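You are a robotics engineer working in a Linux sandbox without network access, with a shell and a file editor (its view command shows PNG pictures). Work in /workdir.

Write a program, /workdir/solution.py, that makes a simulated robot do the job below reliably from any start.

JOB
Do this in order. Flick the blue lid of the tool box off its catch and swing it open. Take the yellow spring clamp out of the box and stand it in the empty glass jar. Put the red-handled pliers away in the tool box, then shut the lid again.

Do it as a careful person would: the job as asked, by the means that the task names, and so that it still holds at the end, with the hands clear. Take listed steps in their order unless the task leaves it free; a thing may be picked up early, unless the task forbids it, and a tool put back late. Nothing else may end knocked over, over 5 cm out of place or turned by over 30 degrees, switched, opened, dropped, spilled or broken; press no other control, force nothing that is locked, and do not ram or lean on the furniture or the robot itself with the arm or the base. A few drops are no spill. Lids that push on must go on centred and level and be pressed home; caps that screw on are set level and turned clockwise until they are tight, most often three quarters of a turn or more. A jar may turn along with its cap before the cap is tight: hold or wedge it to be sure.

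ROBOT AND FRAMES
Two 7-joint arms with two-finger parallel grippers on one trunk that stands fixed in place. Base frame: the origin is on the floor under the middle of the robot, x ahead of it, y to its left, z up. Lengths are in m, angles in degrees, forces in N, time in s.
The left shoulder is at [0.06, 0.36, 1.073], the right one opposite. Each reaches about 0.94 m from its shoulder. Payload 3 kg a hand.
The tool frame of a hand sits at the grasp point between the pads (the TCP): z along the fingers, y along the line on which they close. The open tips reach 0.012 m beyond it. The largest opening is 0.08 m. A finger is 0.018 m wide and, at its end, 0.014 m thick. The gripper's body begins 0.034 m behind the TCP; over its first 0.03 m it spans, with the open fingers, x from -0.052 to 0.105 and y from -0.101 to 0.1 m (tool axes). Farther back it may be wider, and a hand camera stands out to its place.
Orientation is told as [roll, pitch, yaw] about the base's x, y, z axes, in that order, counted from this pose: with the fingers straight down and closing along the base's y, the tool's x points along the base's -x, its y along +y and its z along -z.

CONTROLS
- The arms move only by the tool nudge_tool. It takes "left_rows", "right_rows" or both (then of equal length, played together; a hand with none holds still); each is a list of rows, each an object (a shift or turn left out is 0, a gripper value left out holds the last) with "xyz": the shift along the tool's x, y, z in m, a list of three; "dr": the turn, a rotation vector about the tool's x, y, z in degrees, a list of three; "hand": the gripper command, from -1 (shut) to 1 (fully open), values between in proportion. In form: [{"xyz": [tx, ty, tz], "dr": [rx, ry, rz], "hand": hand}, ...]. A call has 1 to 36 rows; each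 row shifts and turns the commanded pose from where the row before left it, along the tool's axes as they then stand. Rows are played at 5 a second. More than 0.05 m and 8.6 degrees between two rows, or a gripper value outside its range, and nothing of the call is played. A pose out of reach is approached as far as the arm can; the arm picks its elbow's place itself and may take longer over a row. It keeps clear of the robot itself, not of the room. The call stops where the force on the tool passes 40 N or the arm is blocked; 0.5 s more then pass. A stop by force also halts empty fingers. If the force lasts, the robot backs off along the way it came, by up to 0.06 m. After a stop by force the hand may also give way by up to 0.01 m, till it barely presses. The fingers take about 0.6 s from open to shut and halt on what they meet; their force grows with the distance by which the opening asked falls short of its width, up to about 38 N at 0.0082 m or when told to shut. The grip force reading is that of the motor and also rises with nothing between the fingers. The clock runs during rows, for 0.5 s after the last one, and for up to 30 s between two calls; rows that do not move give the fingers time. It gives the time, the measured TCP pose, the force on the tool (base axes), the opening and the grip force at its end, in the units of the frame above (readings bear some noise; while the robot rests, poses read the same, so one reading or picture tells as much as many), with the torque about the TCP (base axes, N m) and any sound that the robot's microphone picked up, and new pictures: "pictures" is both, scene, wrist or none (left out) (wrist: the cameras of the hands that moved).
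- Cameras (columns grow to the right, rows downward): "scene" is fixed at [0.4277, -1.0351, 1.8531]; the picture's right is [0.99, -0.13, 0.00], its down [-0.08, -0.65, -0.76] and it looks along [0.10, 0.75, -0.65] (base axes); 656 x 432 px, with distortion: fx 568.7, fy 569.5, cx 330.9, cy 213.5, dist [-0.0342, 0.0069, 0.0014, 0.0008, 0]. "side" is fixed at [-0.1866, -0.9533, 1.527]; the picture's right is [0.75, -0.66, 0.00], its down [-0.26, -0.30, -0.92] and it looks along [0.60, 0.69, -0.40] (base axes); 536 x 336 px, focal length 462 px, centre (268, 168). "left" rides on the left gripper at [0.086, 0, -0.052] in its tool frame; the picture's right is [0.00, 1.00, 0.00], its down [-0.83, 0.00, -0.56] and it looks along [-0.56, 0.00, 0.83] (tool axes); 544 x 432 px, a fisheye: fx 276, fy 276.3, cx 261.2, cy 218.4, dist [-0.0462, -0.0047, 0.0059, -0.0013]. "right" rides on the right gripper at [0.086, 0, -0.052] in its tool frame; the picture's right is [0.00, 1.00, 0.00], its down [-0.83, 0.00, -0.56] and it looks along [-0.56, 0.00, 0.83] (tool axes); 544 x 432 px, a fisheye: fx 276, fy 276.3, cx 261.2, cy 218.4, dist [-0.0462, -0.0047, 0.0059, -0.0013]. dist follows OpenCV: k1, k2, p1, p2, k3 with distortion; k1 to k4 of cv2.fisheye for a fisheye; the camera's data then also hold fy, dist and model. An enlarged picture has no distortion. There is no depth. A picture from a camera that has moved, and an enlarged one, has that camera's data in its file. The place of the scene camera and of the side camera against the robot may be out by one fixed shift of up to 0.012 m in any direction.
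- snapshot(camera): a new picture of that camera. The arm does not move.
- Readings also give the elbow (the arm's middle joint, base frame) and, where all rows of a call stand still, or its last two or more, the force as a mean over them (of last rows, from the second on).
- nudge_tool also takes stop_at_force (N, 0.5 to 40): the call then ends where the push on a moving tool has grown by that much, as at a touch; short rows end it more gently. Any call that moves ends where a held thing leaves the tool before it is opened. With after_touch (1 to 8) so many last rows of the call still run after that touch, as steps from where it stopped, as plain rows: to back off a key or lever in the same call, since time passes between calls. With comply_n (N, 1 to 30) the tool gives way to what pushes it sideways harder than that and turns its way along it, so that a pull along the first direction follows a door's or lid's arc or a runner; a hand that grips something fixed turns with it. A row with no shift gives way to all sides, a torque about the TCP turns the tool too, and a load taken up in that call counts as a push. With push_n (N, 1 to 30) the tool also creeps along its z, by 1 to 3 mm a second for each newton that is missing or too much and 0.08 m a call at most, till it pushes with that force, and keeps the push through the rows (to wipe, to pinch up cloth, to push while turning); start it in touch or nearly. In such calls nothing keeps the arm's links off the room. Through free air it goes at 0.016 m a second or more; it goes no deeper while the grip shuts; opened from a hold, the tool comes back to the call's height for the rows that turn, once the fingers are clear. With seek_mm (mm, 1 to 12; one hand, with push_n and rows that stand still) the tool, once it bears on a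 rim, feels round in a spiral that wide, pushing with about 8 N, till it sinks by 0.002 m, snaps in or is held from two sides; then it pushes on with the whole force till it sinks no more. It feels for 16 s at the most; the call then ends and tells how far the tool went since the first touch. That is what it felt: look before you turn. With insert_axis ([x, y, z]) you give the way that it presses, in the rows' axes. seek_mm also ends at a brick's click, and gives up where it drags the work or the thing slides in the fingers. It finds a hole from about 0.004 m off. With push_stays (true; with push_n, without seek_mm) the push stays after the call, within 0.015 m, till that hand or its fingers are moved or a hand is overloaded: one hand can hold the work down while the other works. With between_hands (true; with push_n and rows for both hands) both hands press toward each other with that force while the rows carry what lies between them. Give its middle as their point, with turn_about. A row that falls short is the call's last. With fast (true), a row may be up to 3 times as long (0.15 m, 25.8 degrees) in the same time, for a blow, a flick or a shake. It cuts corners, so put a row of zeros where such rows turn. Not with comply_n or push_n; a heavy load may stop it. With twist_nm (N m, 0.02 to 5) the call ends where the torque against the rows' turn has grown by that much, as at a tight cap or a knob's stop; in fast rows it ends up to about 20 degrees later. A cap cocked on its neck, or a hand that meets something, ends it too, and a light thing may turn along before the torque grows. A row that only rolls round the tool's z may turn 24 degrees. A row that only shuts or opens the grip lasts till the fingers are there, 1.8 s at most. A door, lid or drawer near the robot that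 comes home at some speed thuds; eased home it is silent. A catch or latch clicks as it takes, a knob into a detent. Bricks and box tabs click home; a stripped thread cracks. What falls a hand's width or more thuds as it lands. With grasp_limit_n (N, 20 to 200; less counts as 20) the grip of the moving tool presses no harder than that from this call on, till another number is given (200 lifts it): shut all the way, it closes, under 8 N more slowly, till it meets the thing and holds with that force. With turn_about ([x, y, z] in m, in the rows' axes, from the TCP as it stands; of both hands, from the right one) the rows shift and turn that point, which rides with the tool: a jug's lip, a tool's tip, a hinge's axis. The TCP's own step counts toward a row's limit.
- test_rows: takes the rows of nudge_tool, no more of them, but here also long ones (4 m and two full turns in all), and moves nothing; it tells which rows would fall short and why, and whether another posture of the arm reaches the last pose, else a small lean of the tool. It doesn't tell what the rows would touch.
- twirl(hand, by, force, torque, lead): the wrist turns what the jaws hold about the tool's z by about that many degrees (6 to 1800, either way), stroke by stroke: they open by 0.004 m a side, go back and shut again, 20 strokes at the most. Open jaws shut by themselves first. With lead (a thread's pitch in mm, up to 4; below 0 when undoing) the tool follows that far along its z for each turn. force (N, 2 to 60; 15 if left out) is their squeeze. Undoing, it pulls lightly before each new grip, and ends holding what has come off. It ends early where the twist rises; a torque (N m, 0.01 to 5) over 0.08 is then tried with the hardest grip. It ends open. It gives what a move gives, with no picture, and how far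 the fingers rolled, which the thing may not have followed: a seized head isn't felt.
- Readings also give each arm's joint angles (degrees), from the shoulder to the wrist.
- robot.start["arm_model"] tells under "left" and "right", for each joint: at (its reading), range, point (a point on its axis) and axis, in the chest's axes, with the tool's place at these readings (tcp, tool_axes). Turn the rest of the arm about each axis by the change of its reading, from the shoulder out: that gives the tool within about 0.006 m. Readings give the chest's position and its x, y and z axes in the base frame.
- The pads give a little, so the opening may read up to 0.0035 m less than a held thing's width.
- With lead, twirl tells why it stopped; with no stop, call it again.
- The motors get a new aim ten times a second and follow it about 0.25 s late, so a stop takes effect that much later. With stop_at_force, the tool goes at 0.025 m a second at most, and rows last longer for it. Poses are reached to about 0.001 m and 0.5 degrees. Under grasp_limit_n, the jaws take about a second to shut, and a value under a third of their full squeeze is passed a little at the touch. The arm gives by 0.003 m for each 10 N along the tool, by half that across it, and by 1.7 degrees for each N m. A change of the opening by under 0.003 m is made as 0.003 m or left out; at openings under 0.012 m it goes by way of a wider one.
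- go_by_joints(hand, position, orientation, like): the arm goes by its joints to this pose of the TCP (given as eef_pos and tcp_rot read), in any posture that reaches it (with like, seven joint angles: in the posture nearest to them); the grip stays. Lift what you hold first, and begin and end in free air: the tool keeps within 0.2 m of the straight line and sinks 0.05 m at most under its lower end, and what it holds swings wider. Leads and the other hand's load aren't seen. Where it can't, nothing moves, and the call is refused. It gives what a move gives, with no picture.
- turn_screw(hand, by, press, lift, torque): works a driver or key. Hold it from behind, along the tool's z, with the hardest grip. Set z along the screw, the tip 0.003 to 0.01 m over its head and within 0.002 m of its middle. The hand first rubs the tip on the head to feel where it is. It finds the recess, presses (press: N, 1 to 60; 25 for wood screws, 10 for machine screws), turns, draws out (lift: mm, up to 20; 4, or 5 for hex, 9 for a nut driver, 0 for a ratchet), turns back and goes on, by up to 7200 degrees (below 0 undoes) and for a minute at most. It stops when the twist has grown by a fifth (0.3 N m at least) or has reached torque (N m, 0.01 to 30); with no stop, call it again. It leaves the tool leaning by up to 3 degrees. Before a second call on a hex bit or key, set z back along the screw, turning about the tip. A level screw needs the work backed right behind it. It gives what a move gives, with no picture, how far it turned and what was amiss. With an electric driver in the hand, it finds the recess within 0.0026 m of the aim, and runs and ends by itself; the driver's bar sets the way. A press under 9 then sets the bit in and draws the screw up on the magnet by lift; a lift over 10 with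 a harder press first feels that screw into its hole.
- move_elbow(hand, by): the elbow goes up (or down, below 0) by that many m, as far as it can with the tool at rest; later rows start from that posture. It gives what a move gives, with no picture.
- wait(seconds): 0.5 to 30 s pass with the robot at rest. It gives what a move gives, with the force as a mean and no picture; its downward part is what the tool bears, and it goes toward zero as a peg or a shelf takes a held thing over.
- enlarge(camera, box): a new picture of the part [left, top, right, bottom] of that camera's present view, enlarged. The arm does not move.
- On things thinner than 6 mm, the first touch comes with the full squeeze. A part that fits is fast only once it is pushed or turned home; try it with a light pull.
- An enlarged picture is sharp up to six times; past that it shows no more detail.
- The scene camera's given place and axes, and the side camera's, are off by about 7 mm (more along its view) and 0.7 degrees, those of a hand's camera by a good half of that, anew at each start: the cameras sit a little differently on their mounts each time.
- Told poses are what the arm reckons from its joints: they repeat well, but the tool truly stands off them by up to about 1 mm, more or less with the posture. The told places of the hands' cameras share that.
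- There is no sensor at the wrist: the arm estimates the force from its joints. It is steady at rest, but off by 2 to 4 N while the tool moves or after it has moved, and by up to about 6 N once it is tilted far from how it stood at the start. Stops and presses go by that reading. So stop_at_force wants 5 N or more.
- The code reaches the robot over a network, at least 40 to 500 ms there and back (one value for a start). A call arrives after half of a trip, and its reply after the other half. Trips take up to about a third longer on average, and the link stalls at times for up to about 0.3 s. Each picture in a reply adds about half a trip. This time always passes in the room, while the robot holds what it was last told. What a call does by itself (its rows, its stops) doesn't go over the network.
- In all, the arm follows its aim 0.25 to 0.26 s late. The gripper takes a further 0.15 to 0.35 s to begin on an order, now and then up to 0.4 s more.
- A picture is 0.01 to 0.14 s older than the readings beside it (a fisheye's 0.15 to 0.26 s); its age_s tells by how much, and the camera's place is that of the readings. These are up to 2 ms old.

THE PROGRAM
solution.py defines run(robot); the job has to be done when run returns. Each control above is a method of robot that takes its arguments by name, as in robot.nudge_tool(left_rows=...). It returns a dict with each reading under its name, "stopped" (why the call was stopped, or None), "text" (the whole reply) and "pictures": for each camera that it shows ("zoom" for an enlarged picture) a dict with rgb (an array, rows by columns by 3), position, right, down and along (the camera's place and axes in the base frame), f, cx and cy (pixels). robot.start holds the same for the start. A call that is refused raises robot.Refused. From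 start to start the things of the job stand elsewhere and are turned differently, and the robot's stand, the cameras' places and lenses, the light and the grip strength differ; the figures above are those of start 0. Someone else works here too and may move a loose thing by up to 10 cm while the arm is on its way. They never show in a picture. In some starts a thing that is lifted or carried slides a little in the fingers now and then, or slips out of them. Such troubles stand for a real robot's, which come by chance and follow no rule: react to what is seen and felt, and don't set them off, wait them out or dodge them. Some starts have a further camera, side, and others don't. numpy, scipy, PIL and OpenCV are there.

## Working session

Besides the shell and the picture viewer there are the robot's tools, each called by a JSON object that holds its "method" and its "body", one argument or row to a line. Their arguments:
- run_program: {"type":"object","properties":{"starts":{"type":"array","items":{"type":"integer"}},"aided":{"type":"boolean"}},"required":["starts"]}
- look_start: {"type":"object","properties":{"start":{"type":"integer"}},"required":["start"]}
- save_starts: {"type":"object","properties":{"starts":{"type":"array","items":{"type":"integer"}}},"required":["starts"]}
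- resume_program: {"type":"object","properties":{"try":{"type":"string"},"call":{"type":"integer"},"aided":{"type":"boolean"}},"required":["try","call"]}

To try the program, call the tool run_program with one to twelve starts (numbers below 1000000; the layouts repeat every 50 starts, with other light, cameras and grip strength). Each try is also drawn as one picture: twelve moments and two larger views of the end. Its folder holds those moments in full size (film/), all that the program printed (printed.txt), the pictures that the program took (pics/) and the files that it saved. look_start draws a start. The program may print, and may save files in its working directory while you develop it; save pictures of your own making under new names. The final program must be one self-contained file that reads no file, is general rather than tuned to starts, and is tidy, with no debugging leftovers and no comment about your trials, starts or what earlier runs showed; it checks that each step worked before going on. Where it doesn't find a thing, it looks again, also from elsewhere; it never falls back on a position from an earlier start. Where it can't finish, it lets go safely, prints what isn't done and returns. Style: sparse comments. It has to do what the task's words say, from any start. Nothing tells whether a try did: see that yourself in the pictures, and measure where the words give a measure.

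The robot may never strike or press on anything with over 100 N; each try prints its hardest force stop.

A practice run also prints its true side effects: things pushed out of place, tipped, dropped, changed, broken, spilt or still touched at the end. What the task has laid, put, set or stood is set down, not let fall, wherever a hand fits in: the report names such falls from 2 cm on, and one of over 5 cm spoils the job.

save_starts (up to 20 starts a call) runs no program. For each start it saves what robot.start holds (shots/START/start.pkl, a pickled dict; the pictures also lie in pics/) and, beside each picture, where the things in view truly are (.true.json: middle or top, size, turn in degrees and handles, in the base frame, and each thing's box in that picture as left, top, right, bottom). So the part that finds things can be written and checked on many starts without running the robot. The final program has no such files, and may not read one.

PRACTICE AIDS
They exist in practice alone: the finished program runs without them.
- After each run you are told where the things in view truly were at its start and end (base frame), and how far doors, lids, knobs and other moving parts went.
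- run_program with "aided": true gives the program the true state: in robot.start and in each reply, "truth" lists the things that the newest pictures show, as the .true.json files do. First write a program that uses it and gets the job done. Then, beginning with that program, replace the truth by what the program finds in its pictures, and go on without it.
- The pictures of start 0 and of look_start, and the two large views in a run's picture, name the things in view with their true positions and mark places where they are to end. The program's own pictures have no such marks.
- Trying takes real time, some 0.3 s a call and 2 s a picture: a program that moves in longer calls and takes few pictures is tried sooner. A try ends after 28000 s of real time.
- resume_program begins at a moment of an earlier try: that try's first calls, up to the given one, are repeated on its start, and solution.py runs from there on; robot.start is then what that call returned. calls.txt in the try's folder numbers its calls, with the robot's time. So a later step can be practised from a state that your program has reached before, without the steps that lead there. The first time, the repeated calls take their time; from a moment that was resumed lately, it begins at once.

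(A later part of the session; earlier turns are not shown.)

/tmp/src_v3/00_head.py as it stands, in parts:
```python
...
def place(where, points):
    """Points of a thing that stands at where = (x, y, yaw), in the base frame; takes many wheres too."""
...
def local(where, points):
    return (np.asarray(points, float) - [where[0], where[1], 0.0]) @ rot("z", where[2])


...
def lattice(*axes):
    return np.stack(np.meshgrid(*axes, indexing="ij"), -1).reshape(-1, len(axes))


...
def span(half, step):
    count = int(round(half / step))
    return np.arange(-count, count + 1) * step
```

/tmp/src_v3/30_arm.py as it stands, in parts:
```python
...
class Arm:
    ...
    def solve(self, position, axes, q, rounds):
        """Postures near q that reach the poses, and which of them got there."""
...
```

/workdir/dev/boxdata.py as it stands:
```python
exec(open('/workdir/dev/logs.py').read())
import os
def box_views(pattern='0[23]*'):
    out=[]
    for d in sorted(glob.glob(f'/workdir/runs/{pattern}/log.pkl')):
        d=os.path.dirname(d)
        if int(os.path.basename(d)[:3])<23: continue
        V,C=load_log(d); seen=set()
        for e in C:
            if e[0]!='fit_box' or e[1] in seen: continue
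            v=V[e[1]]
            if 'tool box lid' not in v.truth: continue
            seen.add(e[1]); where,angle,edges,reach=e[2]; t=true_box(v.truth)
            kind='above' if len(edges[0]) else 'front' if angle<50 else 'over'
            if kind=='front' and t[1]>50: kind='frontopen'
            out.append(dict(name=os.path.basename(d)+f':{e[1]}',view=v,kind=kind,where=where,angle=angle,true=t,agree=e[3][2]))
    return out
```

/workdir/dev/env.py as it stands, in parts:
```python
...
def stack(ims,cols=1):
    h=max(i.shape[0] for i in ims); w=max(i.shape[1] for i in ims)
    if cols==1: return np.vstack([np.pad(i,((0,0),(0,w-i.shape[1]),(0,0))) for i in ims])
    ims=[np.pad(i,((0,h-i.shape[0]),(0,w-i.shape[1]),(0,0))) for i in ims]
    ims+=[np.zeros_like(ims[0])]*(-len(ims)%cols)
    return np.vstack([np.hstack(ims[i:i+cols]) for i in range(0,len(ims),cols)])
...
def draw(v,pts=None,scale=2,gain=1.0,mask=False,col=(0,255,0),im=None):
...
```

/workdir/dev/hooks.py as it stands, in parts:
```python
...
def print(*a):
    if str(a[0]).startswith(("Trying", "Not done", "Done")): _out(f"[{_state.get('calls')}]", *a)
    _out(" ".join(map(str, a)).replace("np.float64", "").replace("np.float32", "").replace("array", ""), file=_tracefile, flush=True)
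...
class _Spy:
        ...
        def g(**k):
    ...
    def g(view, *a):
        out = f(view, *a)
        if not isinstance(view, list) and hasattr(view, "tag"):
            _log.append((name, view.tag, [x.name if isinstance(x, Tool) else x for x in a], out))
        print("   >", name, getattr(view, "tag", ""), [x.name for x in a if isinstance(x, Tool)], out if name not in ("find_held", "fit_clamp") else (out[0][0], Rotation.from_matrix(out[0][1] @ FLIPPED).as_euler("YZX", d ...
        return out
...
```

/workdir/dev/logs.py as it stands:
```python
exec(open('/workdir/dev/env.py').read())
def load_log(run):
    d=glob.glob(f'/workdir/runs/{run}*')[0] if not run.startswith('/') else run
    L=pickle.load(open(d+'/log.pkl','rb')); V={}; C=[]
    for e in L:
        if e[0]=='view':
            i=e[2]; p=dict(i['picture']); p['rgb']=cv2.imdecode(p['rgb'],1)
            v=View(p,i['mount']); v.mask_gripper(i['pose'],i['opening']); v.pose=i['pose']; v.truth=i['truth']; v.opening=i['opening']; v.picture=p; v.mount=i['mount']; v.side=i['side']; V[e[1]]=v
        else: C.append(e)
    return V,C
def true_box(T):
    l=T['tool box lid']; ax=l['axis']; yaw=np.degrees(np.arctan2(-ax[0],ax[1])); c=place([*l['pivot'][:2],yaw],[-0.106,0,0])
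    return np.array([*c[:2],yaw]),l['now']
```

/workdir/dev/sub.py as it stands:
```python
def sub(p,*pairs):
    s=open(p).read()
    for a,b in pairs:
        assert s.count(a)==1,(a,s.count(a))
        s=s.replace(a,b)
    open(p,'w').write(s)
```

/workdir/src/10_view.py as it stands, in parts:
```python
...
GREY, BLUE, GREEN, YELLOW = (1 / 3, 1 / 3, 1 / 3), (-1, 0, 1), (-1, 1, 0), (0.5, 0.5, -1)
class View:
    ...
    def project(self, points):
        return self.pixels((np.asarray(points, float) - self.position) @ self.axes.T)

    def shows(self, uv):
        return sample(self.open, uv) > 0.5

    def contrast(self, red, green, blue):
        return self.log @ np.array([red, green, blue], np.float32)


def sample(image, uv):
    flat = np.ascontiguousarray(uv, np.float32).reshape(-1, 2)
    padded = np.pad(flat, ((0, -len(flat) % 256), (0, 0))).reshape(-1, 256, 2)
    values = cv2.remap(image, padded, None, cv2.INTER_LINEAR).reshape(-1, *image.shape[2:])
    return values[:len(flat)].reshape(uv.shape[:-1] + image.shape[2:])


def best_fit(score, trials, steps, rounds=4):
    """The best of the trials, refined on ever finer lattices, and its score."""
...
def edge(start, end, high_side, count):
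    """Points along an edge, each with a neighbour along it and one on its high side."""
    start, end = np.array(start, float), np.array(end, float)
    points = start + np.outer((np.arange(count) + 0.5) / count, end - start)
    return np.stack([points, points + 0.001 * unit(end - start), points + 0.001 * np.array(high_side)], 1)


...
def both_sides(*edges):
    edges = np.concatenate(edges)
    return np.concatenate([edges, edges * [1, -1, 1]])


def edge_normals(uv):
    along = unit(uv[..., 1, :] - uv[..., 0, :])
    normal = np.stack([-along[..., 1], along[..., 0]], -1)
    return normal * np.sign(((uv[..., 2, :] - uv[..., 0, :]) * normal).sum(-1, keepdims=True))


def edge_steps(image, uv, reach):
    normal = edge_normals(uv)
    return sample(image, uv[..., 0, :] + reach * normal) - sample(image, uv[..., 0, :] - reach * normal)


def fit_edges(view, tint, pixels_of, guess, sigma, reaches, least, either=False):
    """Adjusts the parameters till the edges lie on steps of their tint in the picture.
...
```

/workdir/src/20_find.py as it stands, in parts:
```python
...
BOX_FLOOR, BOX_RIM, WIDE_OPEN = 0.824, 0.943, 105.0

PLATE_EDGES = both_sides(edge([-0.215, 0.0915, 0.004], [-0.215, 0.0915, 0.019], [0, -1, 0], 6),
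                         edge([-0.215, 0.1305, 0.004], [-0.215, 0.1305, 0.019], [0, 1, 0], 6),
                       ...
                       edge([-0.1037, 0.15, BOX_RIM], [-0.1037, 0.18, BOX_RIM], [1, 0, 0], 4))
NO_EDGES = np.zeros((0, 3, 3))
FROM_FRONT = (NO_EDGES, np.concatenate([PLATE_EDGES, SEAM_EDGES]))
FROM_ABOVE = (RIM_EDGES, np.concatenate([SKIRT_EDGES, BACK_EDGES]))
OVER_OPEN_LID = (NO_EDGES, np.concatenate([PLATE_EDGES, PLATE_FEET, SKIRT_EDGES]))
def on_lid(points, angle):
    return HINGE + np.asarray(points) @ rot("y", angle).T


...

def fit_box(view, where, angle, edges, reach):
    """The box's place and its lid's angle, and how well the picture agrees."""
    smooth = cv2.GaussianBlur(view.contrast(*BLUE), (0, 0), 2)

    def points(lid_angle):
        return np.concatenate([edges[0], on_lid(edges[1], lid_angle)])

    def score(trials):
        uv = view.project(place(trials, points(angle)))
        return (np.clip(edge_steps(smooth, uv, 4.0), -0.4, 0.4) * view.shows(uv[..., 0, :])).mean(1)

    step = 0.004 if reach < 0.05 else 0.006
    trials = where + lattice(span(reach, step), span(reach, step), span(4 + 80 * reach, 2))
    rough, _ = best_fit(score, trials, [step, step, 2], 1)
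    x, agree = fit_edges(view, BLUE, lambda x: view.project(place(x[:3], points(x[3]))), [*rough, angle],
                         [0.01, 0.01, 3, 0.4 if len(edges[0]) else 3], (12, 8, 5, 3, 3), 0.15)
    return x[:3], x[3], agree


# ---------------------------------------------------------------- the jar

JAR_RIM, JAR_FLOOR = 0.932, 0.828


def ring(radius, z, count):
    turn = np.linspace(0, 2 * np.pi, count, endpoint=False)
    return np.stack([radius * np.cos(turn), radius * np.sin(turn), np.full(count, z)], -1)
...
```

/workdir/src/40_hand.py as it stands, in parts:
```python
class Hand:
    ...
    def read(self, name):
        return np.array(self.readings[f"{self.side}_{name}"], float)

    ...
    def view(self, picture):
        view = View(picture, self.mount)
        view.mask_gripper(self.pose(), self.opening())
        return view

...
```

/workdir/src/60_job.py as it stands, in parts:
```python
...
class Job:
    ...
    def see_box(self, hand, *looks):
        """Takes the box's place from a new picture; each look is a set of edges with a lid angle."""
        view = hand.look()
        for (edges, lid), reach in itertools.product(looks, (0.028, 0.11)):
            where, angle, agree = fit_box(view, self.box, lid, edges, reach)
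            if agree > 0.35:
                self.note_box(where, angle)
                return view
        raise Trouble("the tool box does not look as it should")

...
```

View /tmp/a.png

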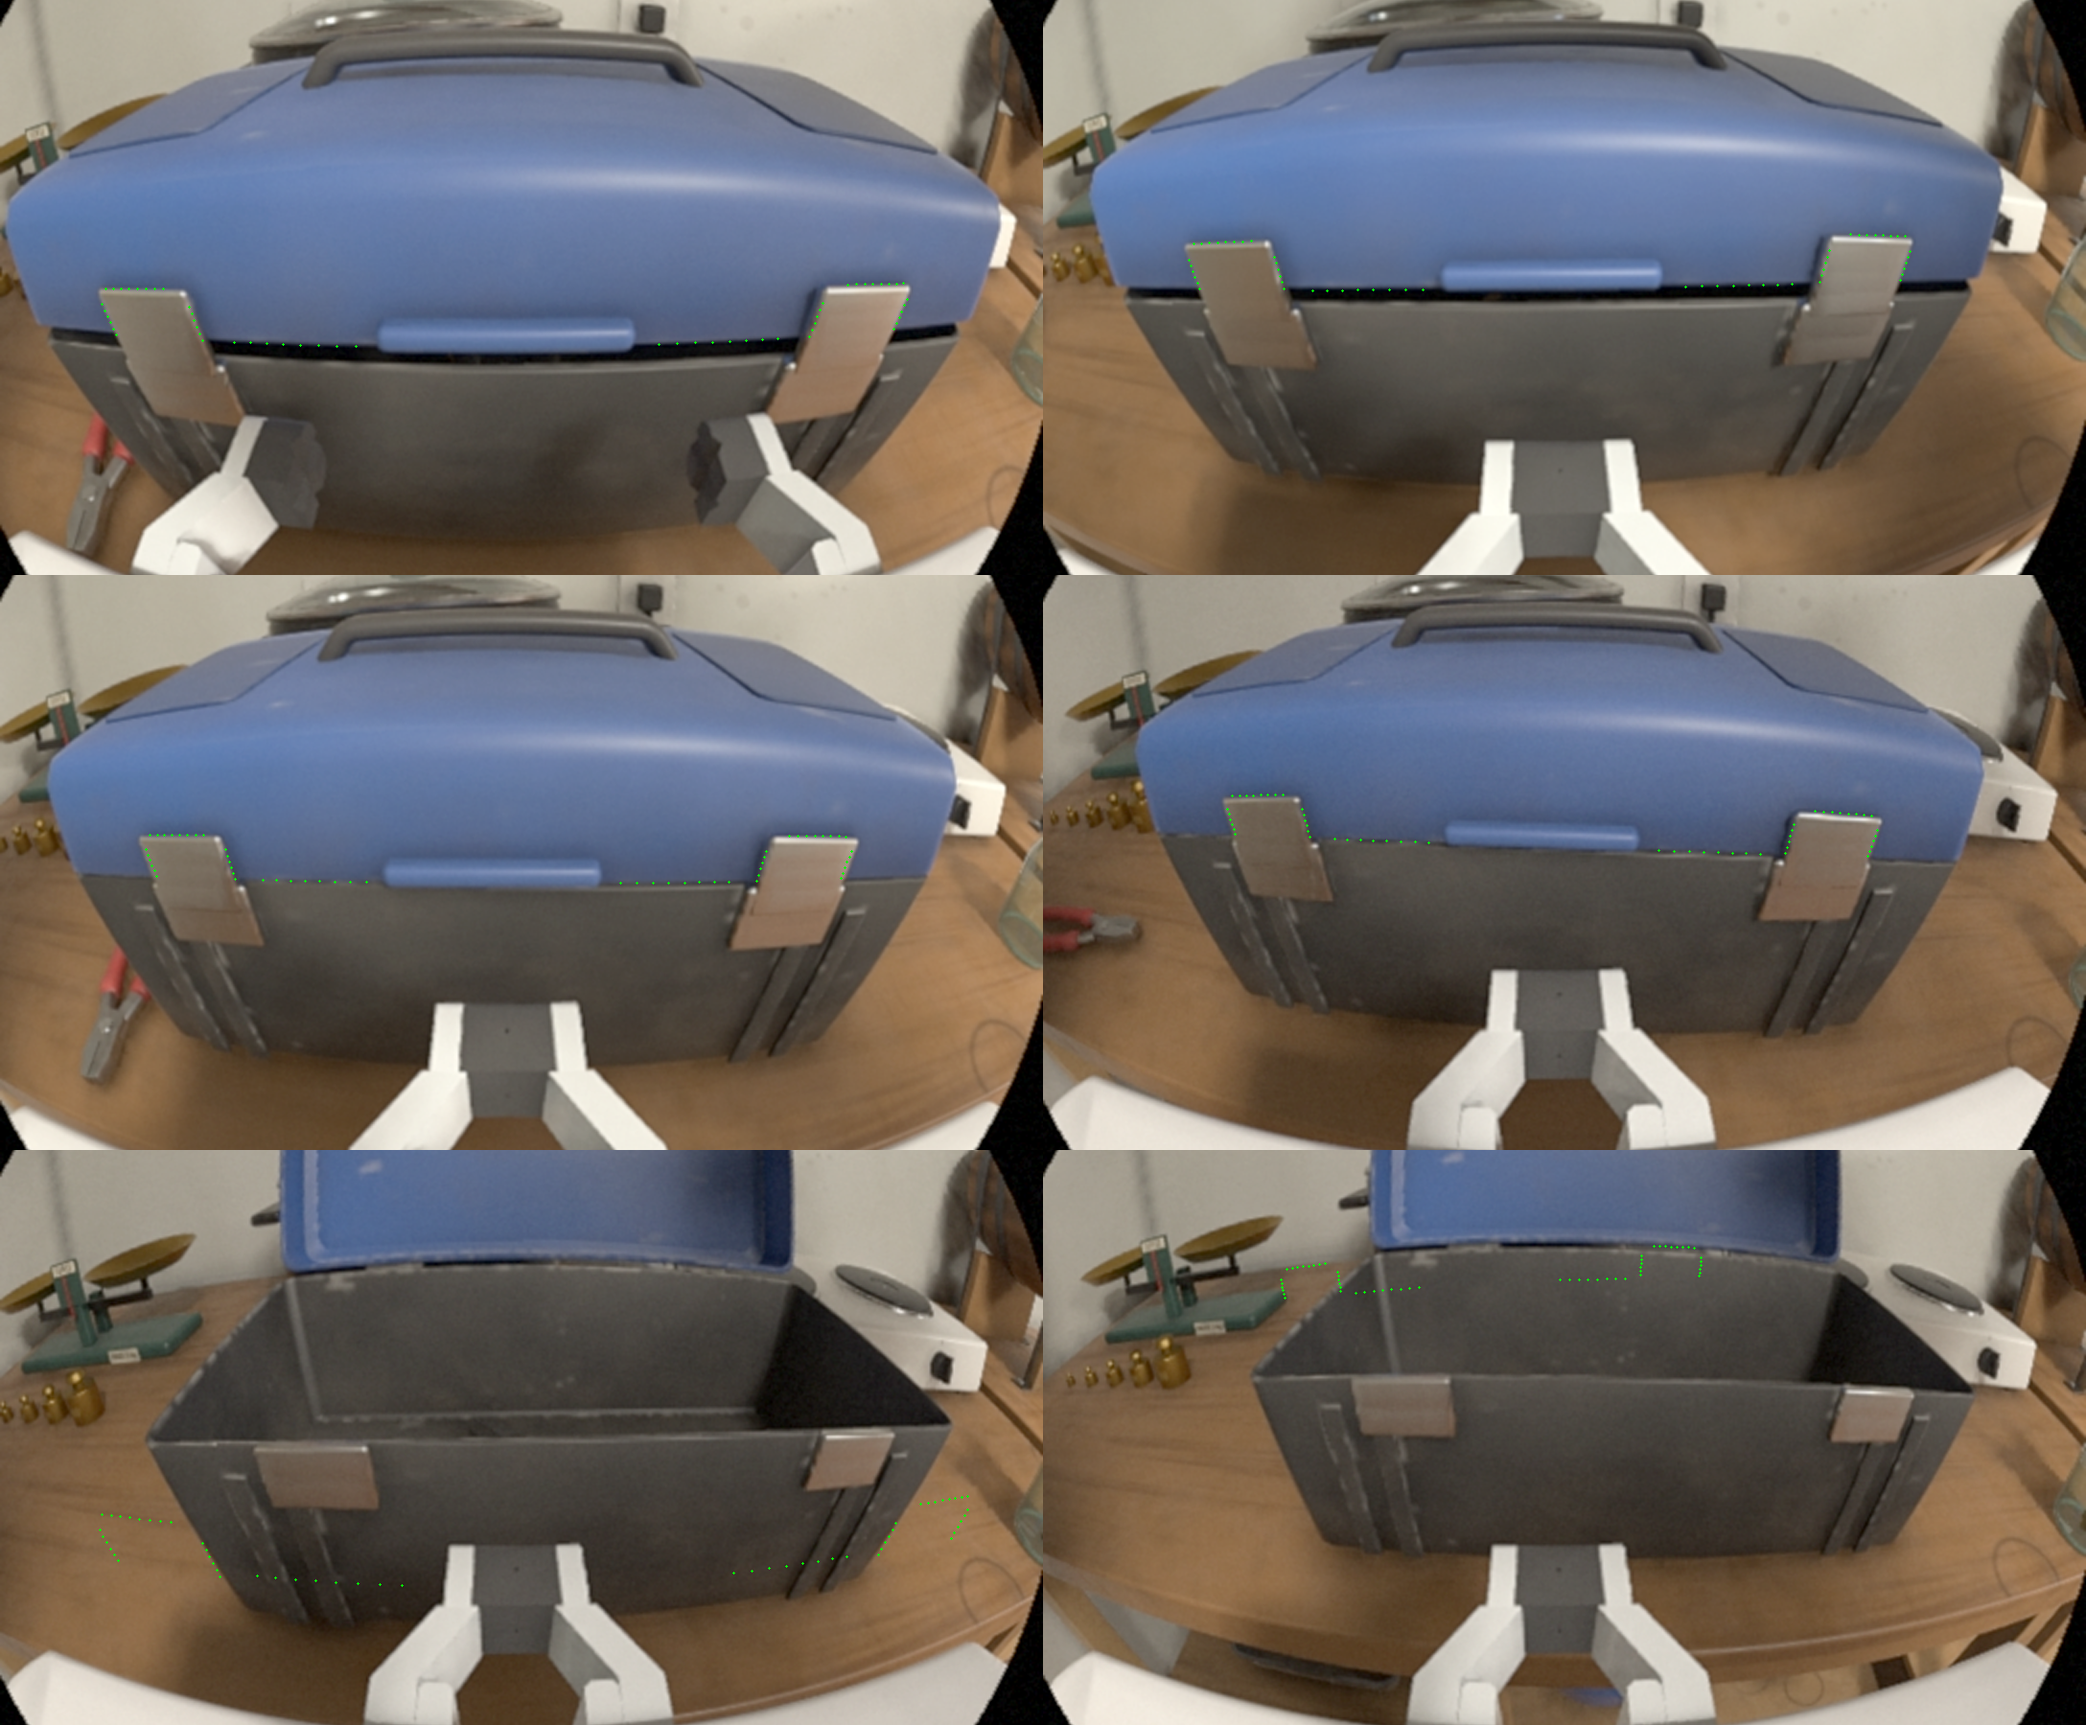

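```bash
cd /workdir && cat > dev/boxcal.py <<'E'
exec(open('/workdir/dev/boxdata.py').read())
B=[b for b in box_views() if b['kind']!='frontopen']
names='px pin pout ptop pfoot seamx seamz skirty skirtz backx rimy rimx topx footx'.split()
P0=np.array([-0.215,0.0915,0.1305,0.024,-0.0115,-0.21,0.001,0.197,0,-0.001,0.196,-0.1037,-0.215,-0.215])
def model(P,kind):
    px,pin,pout,ptop,pfoot,sx,sz,ky,kz,bx,ry,rx,tx,fx=P
    plate=both_sides(edge([px,pin,0.004],[px,pin,0.019],[0,-1,0],6),edge([px,pout,0.004],[px,pout,0.019],[0,1,0],6),edge([tx,0.097,ptop],[tx,0.127,ptop],[0,0,1],8))
    feet=both_sides(edge([fx,0.097,pfoot],[fx,0.127,pfoot],[0,0,-1],8))
    seam=both_sides(edge([sx,0.04,sz],[sx,0.086,sz],[0,0,1],8))
    skirt=both_sides(edge([-0.19,ky,kz],[-0.02,ky,kz],[0,-1,0],8))
    back=both_sides(edge([bx,0,0],[bx,0.18,0],[-1,0,0],10))
    rim=both_sides(edge([-0.085,ry,BOX_RIM],[0.085,ry,BOX_RIM],[0,-1,0],12),edge([rx,0,BOX_RIM],[rx,0.08,BOX_RIM],[1,0,0],8),edge([rx,0.15,BOX_RIM],[rx,0.18,BOX_RIM],[1,0,0],4))
    return {'front':(NO_EDGES,np.concatenate([plate,seam])),'above':(rim,np.concatenate([skirt,back])),'over':(NO_EDGES,np.concatenate([plate,feet,skirt]))}[kind]
def pix(v,m,x): return v.project(place(x[:3],np.concatenate([m[0],on_lid(m[1],x[3])])))
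def measure(v,uv,reach):
    at,normal=uv[:,0],edge_normals(uv); offsets=span(reach+2.5,0.5)
    profile=sample(v.blue,at[:,None]+offsets[:,None]*normal[:,None])
    answer=profile[:,8:-2]-profile[:,2:-8]; offsets=offsets[5:-5]
    best=(answer*np.exp(-0.5*(offsets/reach)**2))[:,1:-1].argmax(1)+1
    before,peak,after=(answer[np.arange(len(at)),best+d] for d in (-1,0,1))
    miss=offsets[best]+np.clip(0.25*(after-before)/np.maximum(2*peak-before-after,1e-6),-1,1)
    return at+miss[:,None]*normal,normal,v.shows(at)*np.clip(peak/0.15-0.5,0,1)
for b in B: b['view'].blue=b['view'].contrast(*BLUE); b['t']=np.array([*b['true'][0],b['true'][1]]); b['x']=b['t'].copy()
P=P0.copy(); n=len(P); sig=np.array([0.001,0.001,0.4,0.2]); psig=np.full(n,0.001)
for it,reach in enumerate((8,6,4,3,3,3)):
    M=[measure(b['view'],pix(b['view'],model(P,b['kind']),b['x']),reach) for b in B]
    def rv(m,b,me,x): return ((pix(b['view'],m,x)[:,0]-me[0])*me[1]).sum(1)
    for inner in range(2):
        ms={k:[model(P,k)]+[model(P+np.eye(n)[j]*1e-5,k) for j in range(n)] for k in ('front','above','over')}
        N=n+4*len(B); H=np.zeros((N,N)); g=np.zeros(N); R={k:[] for k in ms}
        for i,(b,me) in enumerate(zip(B,M)):
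            m=ms[b['kind']]; r=rv(m[0],b,me,b['x'])
            J=np.stack([(rv(h,b,me,b['x'])-r)/1e-5*psig[k] for k,h in enumerate(m[1:])]+[(rv(m[0],b,me,b['x']+np.eye(4)[k]*sig*0.01)-r)*100 for k in range(4)],1)
            w=me[2]/(1+(r/max(reach/2/(inner+1),1))**2)**2/8
            idx=np.r_[np.arange(n),n+4*i+np.arange(4)]
            H[np.ix_(idx,idx)]+=J.T*w@J; g[idx]-=J.T@(w*r); R[b['kind']].append(np.where(me[2]>0.5,r,np.nan))
        H+=np.eye(N); g[:n]-=(P-P0)/psig; g[n:]-=np.concatenate([(b['x']-b['t'])/sig for b in B])
        s=np.linalg.solve(H,g); P+=s[:n]*psig
        for i,b in enumerate(B): b['x']+=s[n+4*i:n+4*i+4]*sig
print({a:round(float(p)*1000,1) for a,p in zip(names,P)})
warnings.simplefilter('ignore')
for k in R:
    r=np.array(R[k]); print(k,np.nanmedian(np.abs(r)).round(2)); print('  med',np.nanmedian(r,0).round(1)[1::3]); print('  seen',np.isfinite(r).mean(0).round(1)[1::3])
    E=np.array([[*local(b['t'][:3],[*b['x'][:2],0])[:2]*1000,*(b['x']-b['t'])[2:]] for b in B if b['kind']==k]); print('  err',E.mean(0).round(2),E.std(0).round(2))
E
time python3 dev/boxcal.py
```

```text
{'px': -214.9, 'pin': 90.4, 'pout': 131.3, 'ptop': 23.0, 'pfoot': -12.9, 'seamx': -210.0, 'seamz': 0.4, 'skirty': 196.3, 'skirtz': 1.4, 'backx': -1.0, 'rimy': 197.4, 'rimx': -103.6, 'topx': -214.0, 'footx': -214.0}
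front 0.44
  med [ 0.1  0.1  0.2  0.1  0.2  0.  -0.   0.  -0.2  0.  -0.1 -0.1 -0.1  0.1  0.1  0.1 -0.1 -0.1  0.3]
  seen [1.  1.  1.  1.  1.  1.  1.  1.  1.  1.  1.  1.  1.  1.  1.  1.  0.9 1.  0.9]
  err [ 0.02 -0.02  0.01  0.  ] [0.38 0.41 0.09 0.09]
above 0.5
  med [-0.   0.1  0.2  0.3 -0.   0.1  0.1 -0.1  0.  -0.1 -0.4 -2.5 -0.1 -0.1  0.2 -0.   2.   0.1  0.1 -1.  -0.4  1.2  1.7 -0.4 -0.9 -0.2 -0.5 -1.8]
  seen [0.7 1.  1.  1.  0.7 0.7 0.9 0.6 0.6 1.  0.9 0.3 0.7 0.7 0.9 0.6 0.  0.7 1.  0.  0.9 1.  0.6 0.9 1.  0.6 0.7 1. ]
  err [ 0.01  0.16  0.08 -0.  ] [0.46 0.25 0.12 0.  ]
over 0.51
  med [-0.  -0.2 -0.7 -0.5  0.1  0.1  0.1 -0.   0.3  0.3  0.3 -0.1 -0.   0.5  0.5  0.5 -0.6 -0.8 -0.8  2.8  0.8 -0.4 -0.4 -0.5]
  seen [1.  1.  1.  1.  1.  1.  1.  1.  1.  1.  1.  1.  1.  1.  1.  1.  1.  1.  0.9 1.  1.  1.  1.  0.8]
  err [-0.05  0.13 -0.01 -0.01] [0.37 0.35 0.16 0.04]
real	0m11.970s
user	0m10.131s
sys	0m1.221s
```

```bash
cd /workdir && python3 - <<'E'
exec(open('/workdir/dev/sub.py').read())
s=open('src/20_find.py').read()
a=s.index('PLATE_EDGES = '); b=s.index('NO_EDGES = ')
s=s[:a]+'''PLATE_EDGES = both_sides(edge([-0.215, 0.0904, 0.004], [-0.215, 0.0904, 0.019], [0, -1, 0], 6),
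                         edge([-0.215, 0.1313, 0.004], [-0.215, 0.1313, 0.019], [0, 1, 0], 6),
                         edge([-0.214, 0.097, 0.023], [-0.214, 0.127, 0.023], [0, 0, 1], 8))
PLATE_FEET = both_sides(edge([-0.214, 0.097, -0.0129], [-0.214, 0.127, -0.0129], [0, 0, -1], 8))
SEAM_EDGES = both_sides(edge([-0.21, 0.04, 0.0004], [-0.21, 0.086, 0.0004], [0, 0, 1], 8))
SKIRT_EDGES = both_sides(edge([-0.19, 0.1963, 0.0014], [-0.02, 0.1963, 0.0014], [0, -1, 0], 8))
BACK_EDGES = both_sides(edge([-0.001, 0.0, 0], [-0.001, 0.18, 0], [-1, 0, 0], 10))
RIM_EDGES = both_sides(edge([-0.085, 0.1974, BOX_RIM], [0.085, 0.1974, BOX_RIM], [0, -1, 0], 12),
                       edge([-0.1036, 0.0, BOX_RIM], [-0.1036, 0.08, BOX_RIM], [1, 0, 0], 8),
                       edge([-0.1036, 0.15, BOX_RIM], [-0.1036, 0.18, BOX_RIM], [1, 0, 0], 4))
'''+s[b:]
a=s.index('def fit_box('); b=s.index('# ---------------------------------------------------------------- the jar')
s=s[:a]+'''def fit_box(view, where, angle, edges, reach):
    """The box's place and its lid's angle, and how well the picture agrees."""
    blue = cv2.GaussianBlur(view.contrast(*BLUE), (0, 0), 3)

    def pixels_of(places, lid):
        return view.project(place(places, np.concatenate([edges[0], on_lid(edges[1], lid)])))

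    def score(trials):
        uv = pixels_of(trials, angle)
        return (np.clip(edge_steps(blue, uv, 7.0), -0.4, 0.4) * view.shows(uv[..., 0, :])).mean(1)

    def refined(guess):
        x, agree = fit_edges(view, BLUE, lambda x: pixels_of(x[:3], x[3]), [*guess, angle],
                             [0.01, 0.01, 3, 0.4 if len(edges[0]) else 3], (16, 12, 8, 5, 3, 3), 0.15)
        lid = pixels_of(x[:3], x[3])[len(edges[0]):]
        inside = lid[:, 0] + 6 * edge_normals(lid)
        shown = view.shows(inside)
        return x[:3], x[3], agree * ((sample(blue, inside) > 0.25) * shown).sum() / max(shown.sum(), 16)

    step = 0.004 if reach < 0.05 else 0.007
    trials = where + lattice(span(reach, step), span(reach, step), span(200 * reach, 2))
    rough, _ = best_fit(score, trials, [step, step, 2], 2)
    return max(refined(where), refined(rough), key=lambda fit: fit[2])


'''+s[b:]
open('src/20_find.py','w').write(s)
sub('src/60_job.py',('for (edges, lid), reach in itertools.product(looks, (0.028, 0.11)):','for reach, (edges, lid) in itertools.product((0.028, 0.11), looks):'),('if agree > 0.35:','if agree > 0.5:'))
E
cat > /tmp/v9.py <<'E'
exec(open('/workdir/dev/boxdata.py').read())
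B=box_views(); rng=np.random.default_rng(0); warnings.simplefilter('ignore')
H={'front':(FROM_FRONT,1.0),'above':(FROM_ABOVE,105),'over':(OVER_OPEN_LID,105),'frontopen':(FROM_ABOVE,105)}
for k in H:
    for pert,reach,stride in ((0.003,0.028,1),(0.02,0.028,2),(0.07,0.11,8)):
        E=[];t=time.time()
        for b in [b for b in B if b['kind']==k][::stride]:
            w,a,ag=fit_box(b['view'],b['true'][0]+rng.uniform(-1,1,3)*[pert,pert,pert*200],H[k][1],H[k][0],reach)
            E.append([*local(b['true'][0],[*w[:2],0])[:2]*1000,w[2]-b['true'][0][2],a-b['true'][1],ag])
        E=np.array(E); print(k,pert,len(E),'mean',E.mean(0).round(2),'maxerr',np.abs(E[:,:4]).max(0).round(1),'agree',np.sort(E[:,4])[:5].round(2),'%.2fs'%((time.time()-t)/len(E)))
print('wrong hypotheses')
for k,h in (('frontopen','front'),('front','above'),('above','front'),('over','front'),('above','over')):
    A=[[fit_box(b['view'],b['true'][0],H[h][1],H[h][0],r)[2] for r in (0.028,0.11)] for b in [b for b in B if b['kind']==k][:9]]
    print(k,h,np.max(A,0).round(2))
E
time python3 /tmp/v9.py
```

```text
front 0.003 87 mean [ 0.16 -0.13  0.03 -0.02  0.82] maxerr [2.4 2.4 0.9 0.5] agree [0.42 0.42 0.48 0.51 0.51] 0.05s
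front 0.02 44 mean [ 0.16 -0.17  0.05 -0.01  0.81] maxerr [2.4 2.4 0.5 0.5] agree [0.5  0.52 0.56 0.57 0.59] 0.04s
front 0.07 11 mean [ 0.32 -0.28  0.05  0.04  0.77] maxerr [1.3 2.4 0.5 0.3] agree [0.51 0.59 0.61 0.67 0.73] 0.51s
above 0.003 67 mean [-0.09  0.52  0.19  0.83  0.72] maxerr [2.7 4.6 1.1 1.6] agree [0.26 0.5  0.52 0.52 0.53] 0.06s
above 0.02 34 mean [-0.17  0.57  0.19  0.82  0.73] maxerr [2.8 4.7 0.7 1.6] agree [0.5  0.52 0.52 0.57 0.58] 0.06s
above 0.07 9 mean [-0.22  0.84  0.14  0.71  0.7 ] maxerr [1.  2.2 0.7 1.5] agree [0.52 0.64 0.66 0.69 0.69] 0.77s
over 0.003 39 mean [-0.11  0.54 -0.07 -0.    0.81] maxerr [5.4 2.2 0.5 1.8] agree [0.54 0.56 0.57 0.6  0.63] 0.05s
over 0.02 20 mean [-0.15  0.31 -0.   -0.01  0.78] maxerr [5.3 1.8 0.5 1.7] agree [0.56 0.57 0.62 0.7  0.72] 0.05s
over 0.07 5 mean [-0.34  0.02 -0.05  0.07  0.88] maxerr [2.7 0.8 0.4 0.8] agree [0.78 0.83 0.85 0.96 1.  ] 0.65s
frontopen 0.003 9 mean [ 0.55  1.86  0.2  -0.02  0.48] maxerr [1.4 3.6 0.5 0.1] agree [0.4  0.41 0.44 0.44 0.46] 0.06s
frontopen 0.02 5 mean [ 0.5   2.06  0.14 -0.02  0.47] maxerr [1.4 3.7 0.4 0.1] agree [0.41 0.42 0.44 0.51 0.58] 0.06s
frontopen 0.07 2 mean [ 1.04  0.94  0.36 -0.05  0.5 ] maxerr [1.8 1.6 0.4 0.1] agree [0.43 0.58] 0.74s
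wrong hypotheses
frontopen front [0.   0.05]
front above [0.15 0.15]
above front [0. 0.]
over front [0. 0.]
above over [0.56 0.51]
real	1m7.790s
user	1m3.745s
sys	0m3.869s
```

```bash
cd /workdir && cat > /tmp/v10.py <<'E'
exec(open('/workdir/dev/boxdata.py').read())
B=box_views(); warnings.simplefilter('ignore')
H={'front':(FROM_FRONT,1.0),'above':(FROM_ABOVE,105),'over':(OVER_OPEN_LID,105)}
ims=[]
for k in H:
    L=[(fit_box(b['view'],b['true'][0],H[k][1],H[k][0],0.028),b) for b in B if b['kind']==k]
    L.sort(key=lambda e:e[0][2])
    print(k,[(b['name'],round(f[2],2)) for f,b in L[:6]])
    for f,b in L[:2]:
        e=H[k][0]; ims.append(draw(b['view'],place(f[0],np.concatenate([e[0],on_lid(e[1],f[1])])[:,0]),scale=2)[60:760])
cv2.imwrite('/tmp/a.png',stack(ims,2))
E
python3 /tmp/v10.py
```

```text
front [('031_start8:5', np.float64(0.42)), ('031_start5:6', np.float64(0.42)), ('031_start6:5', np.float64(0.5)), ('030_start1:5', np.float64(0.5)), ('031_start5:3', np.float64(0.52)), ('023_start2:3', np.float64(0.56))]
above [('023_start3:17', np.float64(0.28)), ('028_start3:19', np.float64(0.5)), ('028_start3:21', np.float64(0.52)), ('028_start3:24', np.float64(0.52)), ('028_start3:20', np.float64(0.53)), ('028_start3:22', np.float64(0.53))]
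over [('031_start5:23', np.float64(0.55)), ('030_start1:6', np.float64(0.56)), ('031_start5:7', np.float64(0.56)), ('023_start22:20', np.float64(0.61)), ('030_start1:22', np.float64(0.66)), ('030_start43:28', np.float64(0.7))]
```

View /tmp/a.png

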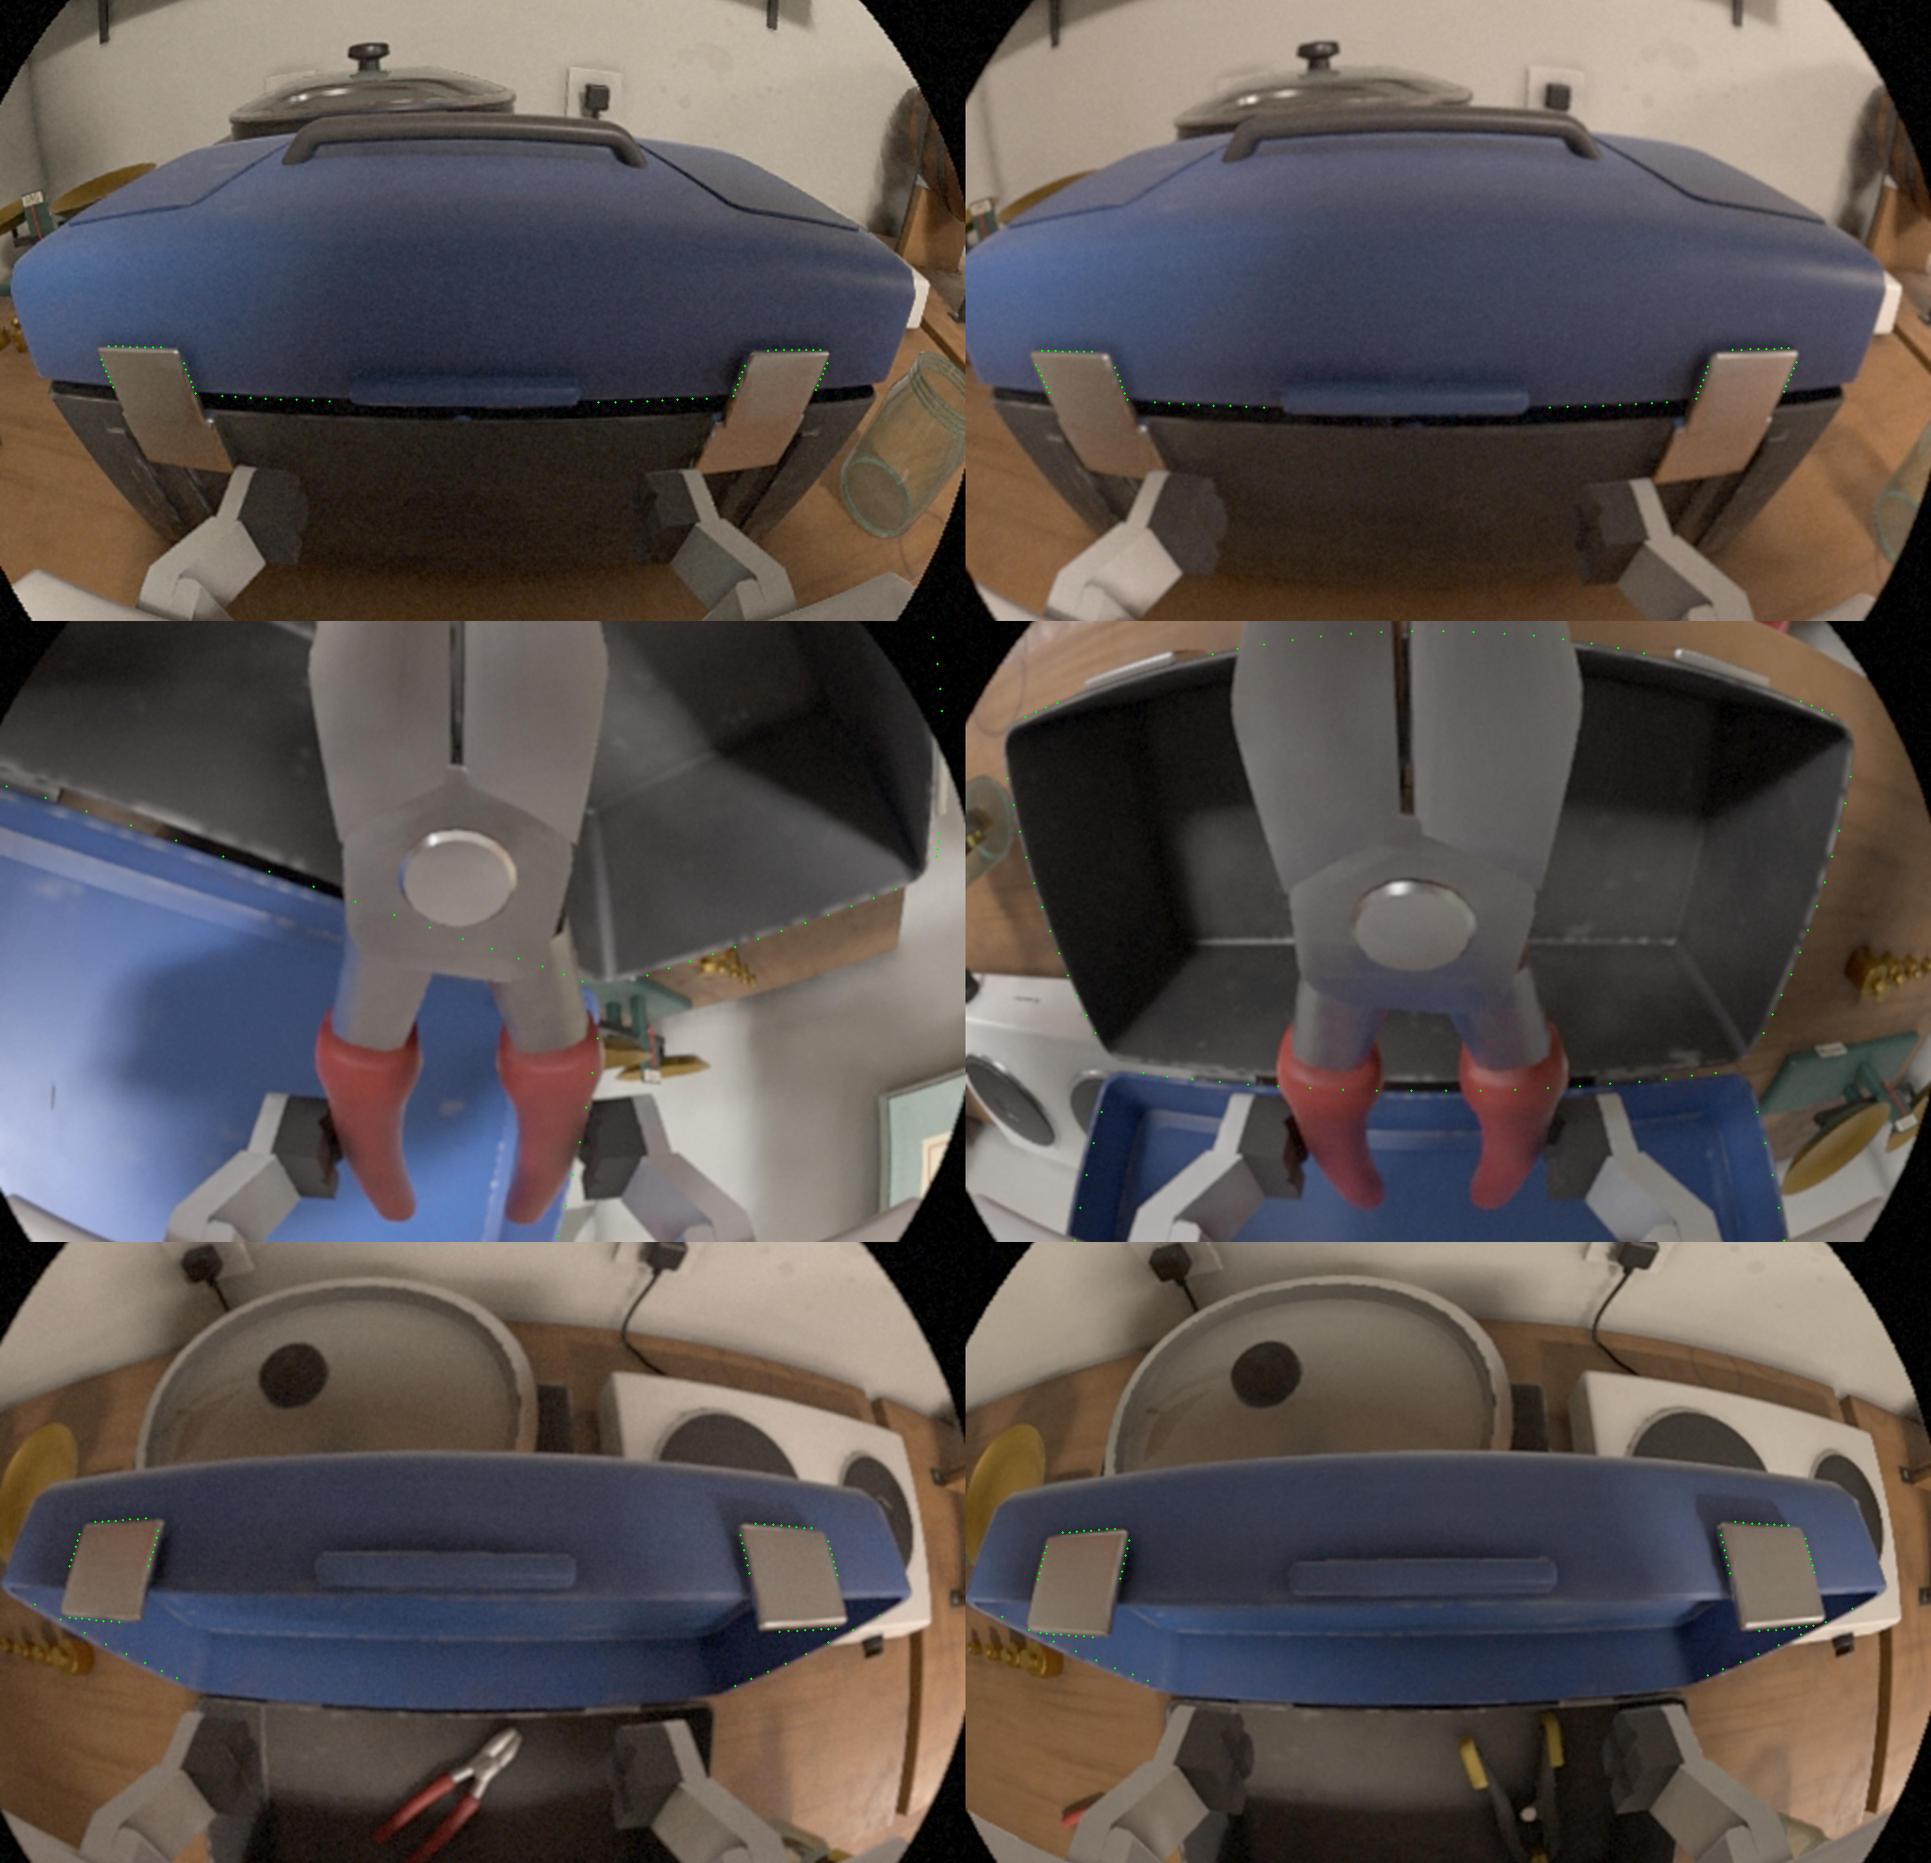

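```bash
cd /workdir && cat > /tmp/v11.py <<'E'
exec(open('/workdir/dev/boxdata.py').read())
B=box_views(); warnings.simplefilter('ignore')
H={'front':(FROM_FRONT,1.0),'above':(FROM_ABOVE,105),'over':(OVER_OPEN_LID,105),'frontopen':(FROM_ABOVE,105)}
for k in H:
    R=[];G=[]
    for b in B:
        if b['kind']!=k: continue
        v=b['view']; blue=cv2.GaussianBlur(v.contrast(*BLUE),(0,0),3); w,a=b['true']
        uv=v.project(place(w,on_lid(H[k][0][1],a))); ins=uv[:,0]+8*edge_normals(uv); s=sample(blue,ins)[v.shows(ins)]
        R.append([np.median(s),s.mean()])
        G.append(np.median(sample(blue,v.project(place(w,lattice([-0.103],span(0.07,0.01),[0.92,0.93]))))))
    R=np.array(R); print(k,np.sort(R[:,0])[[0,1,2,len(R)//2,-1]],'grey',np.sort(G)[[0,len(G)//2,-1]])
E
python3 /tmp/v11.py
```

```text
front [0.2658 0.274  0.2786 0.4812 0.686 ] grey [-0.3861 -0.1946  0.0239]
above [-0.1409  0.5853  0.5951  0.6951  0.9   ] grey [-0.5097 -0.2597  0.    ]
over [0.3101 0.3211 0.3245 0.4039 0.6086] grey [-0.2933 -0.1958  0.1854]
frontopen [0.4882 0.4907 0.5061 0.5467 0.65  ] grey [-0.3928 -0.3693 -0.1713]
```

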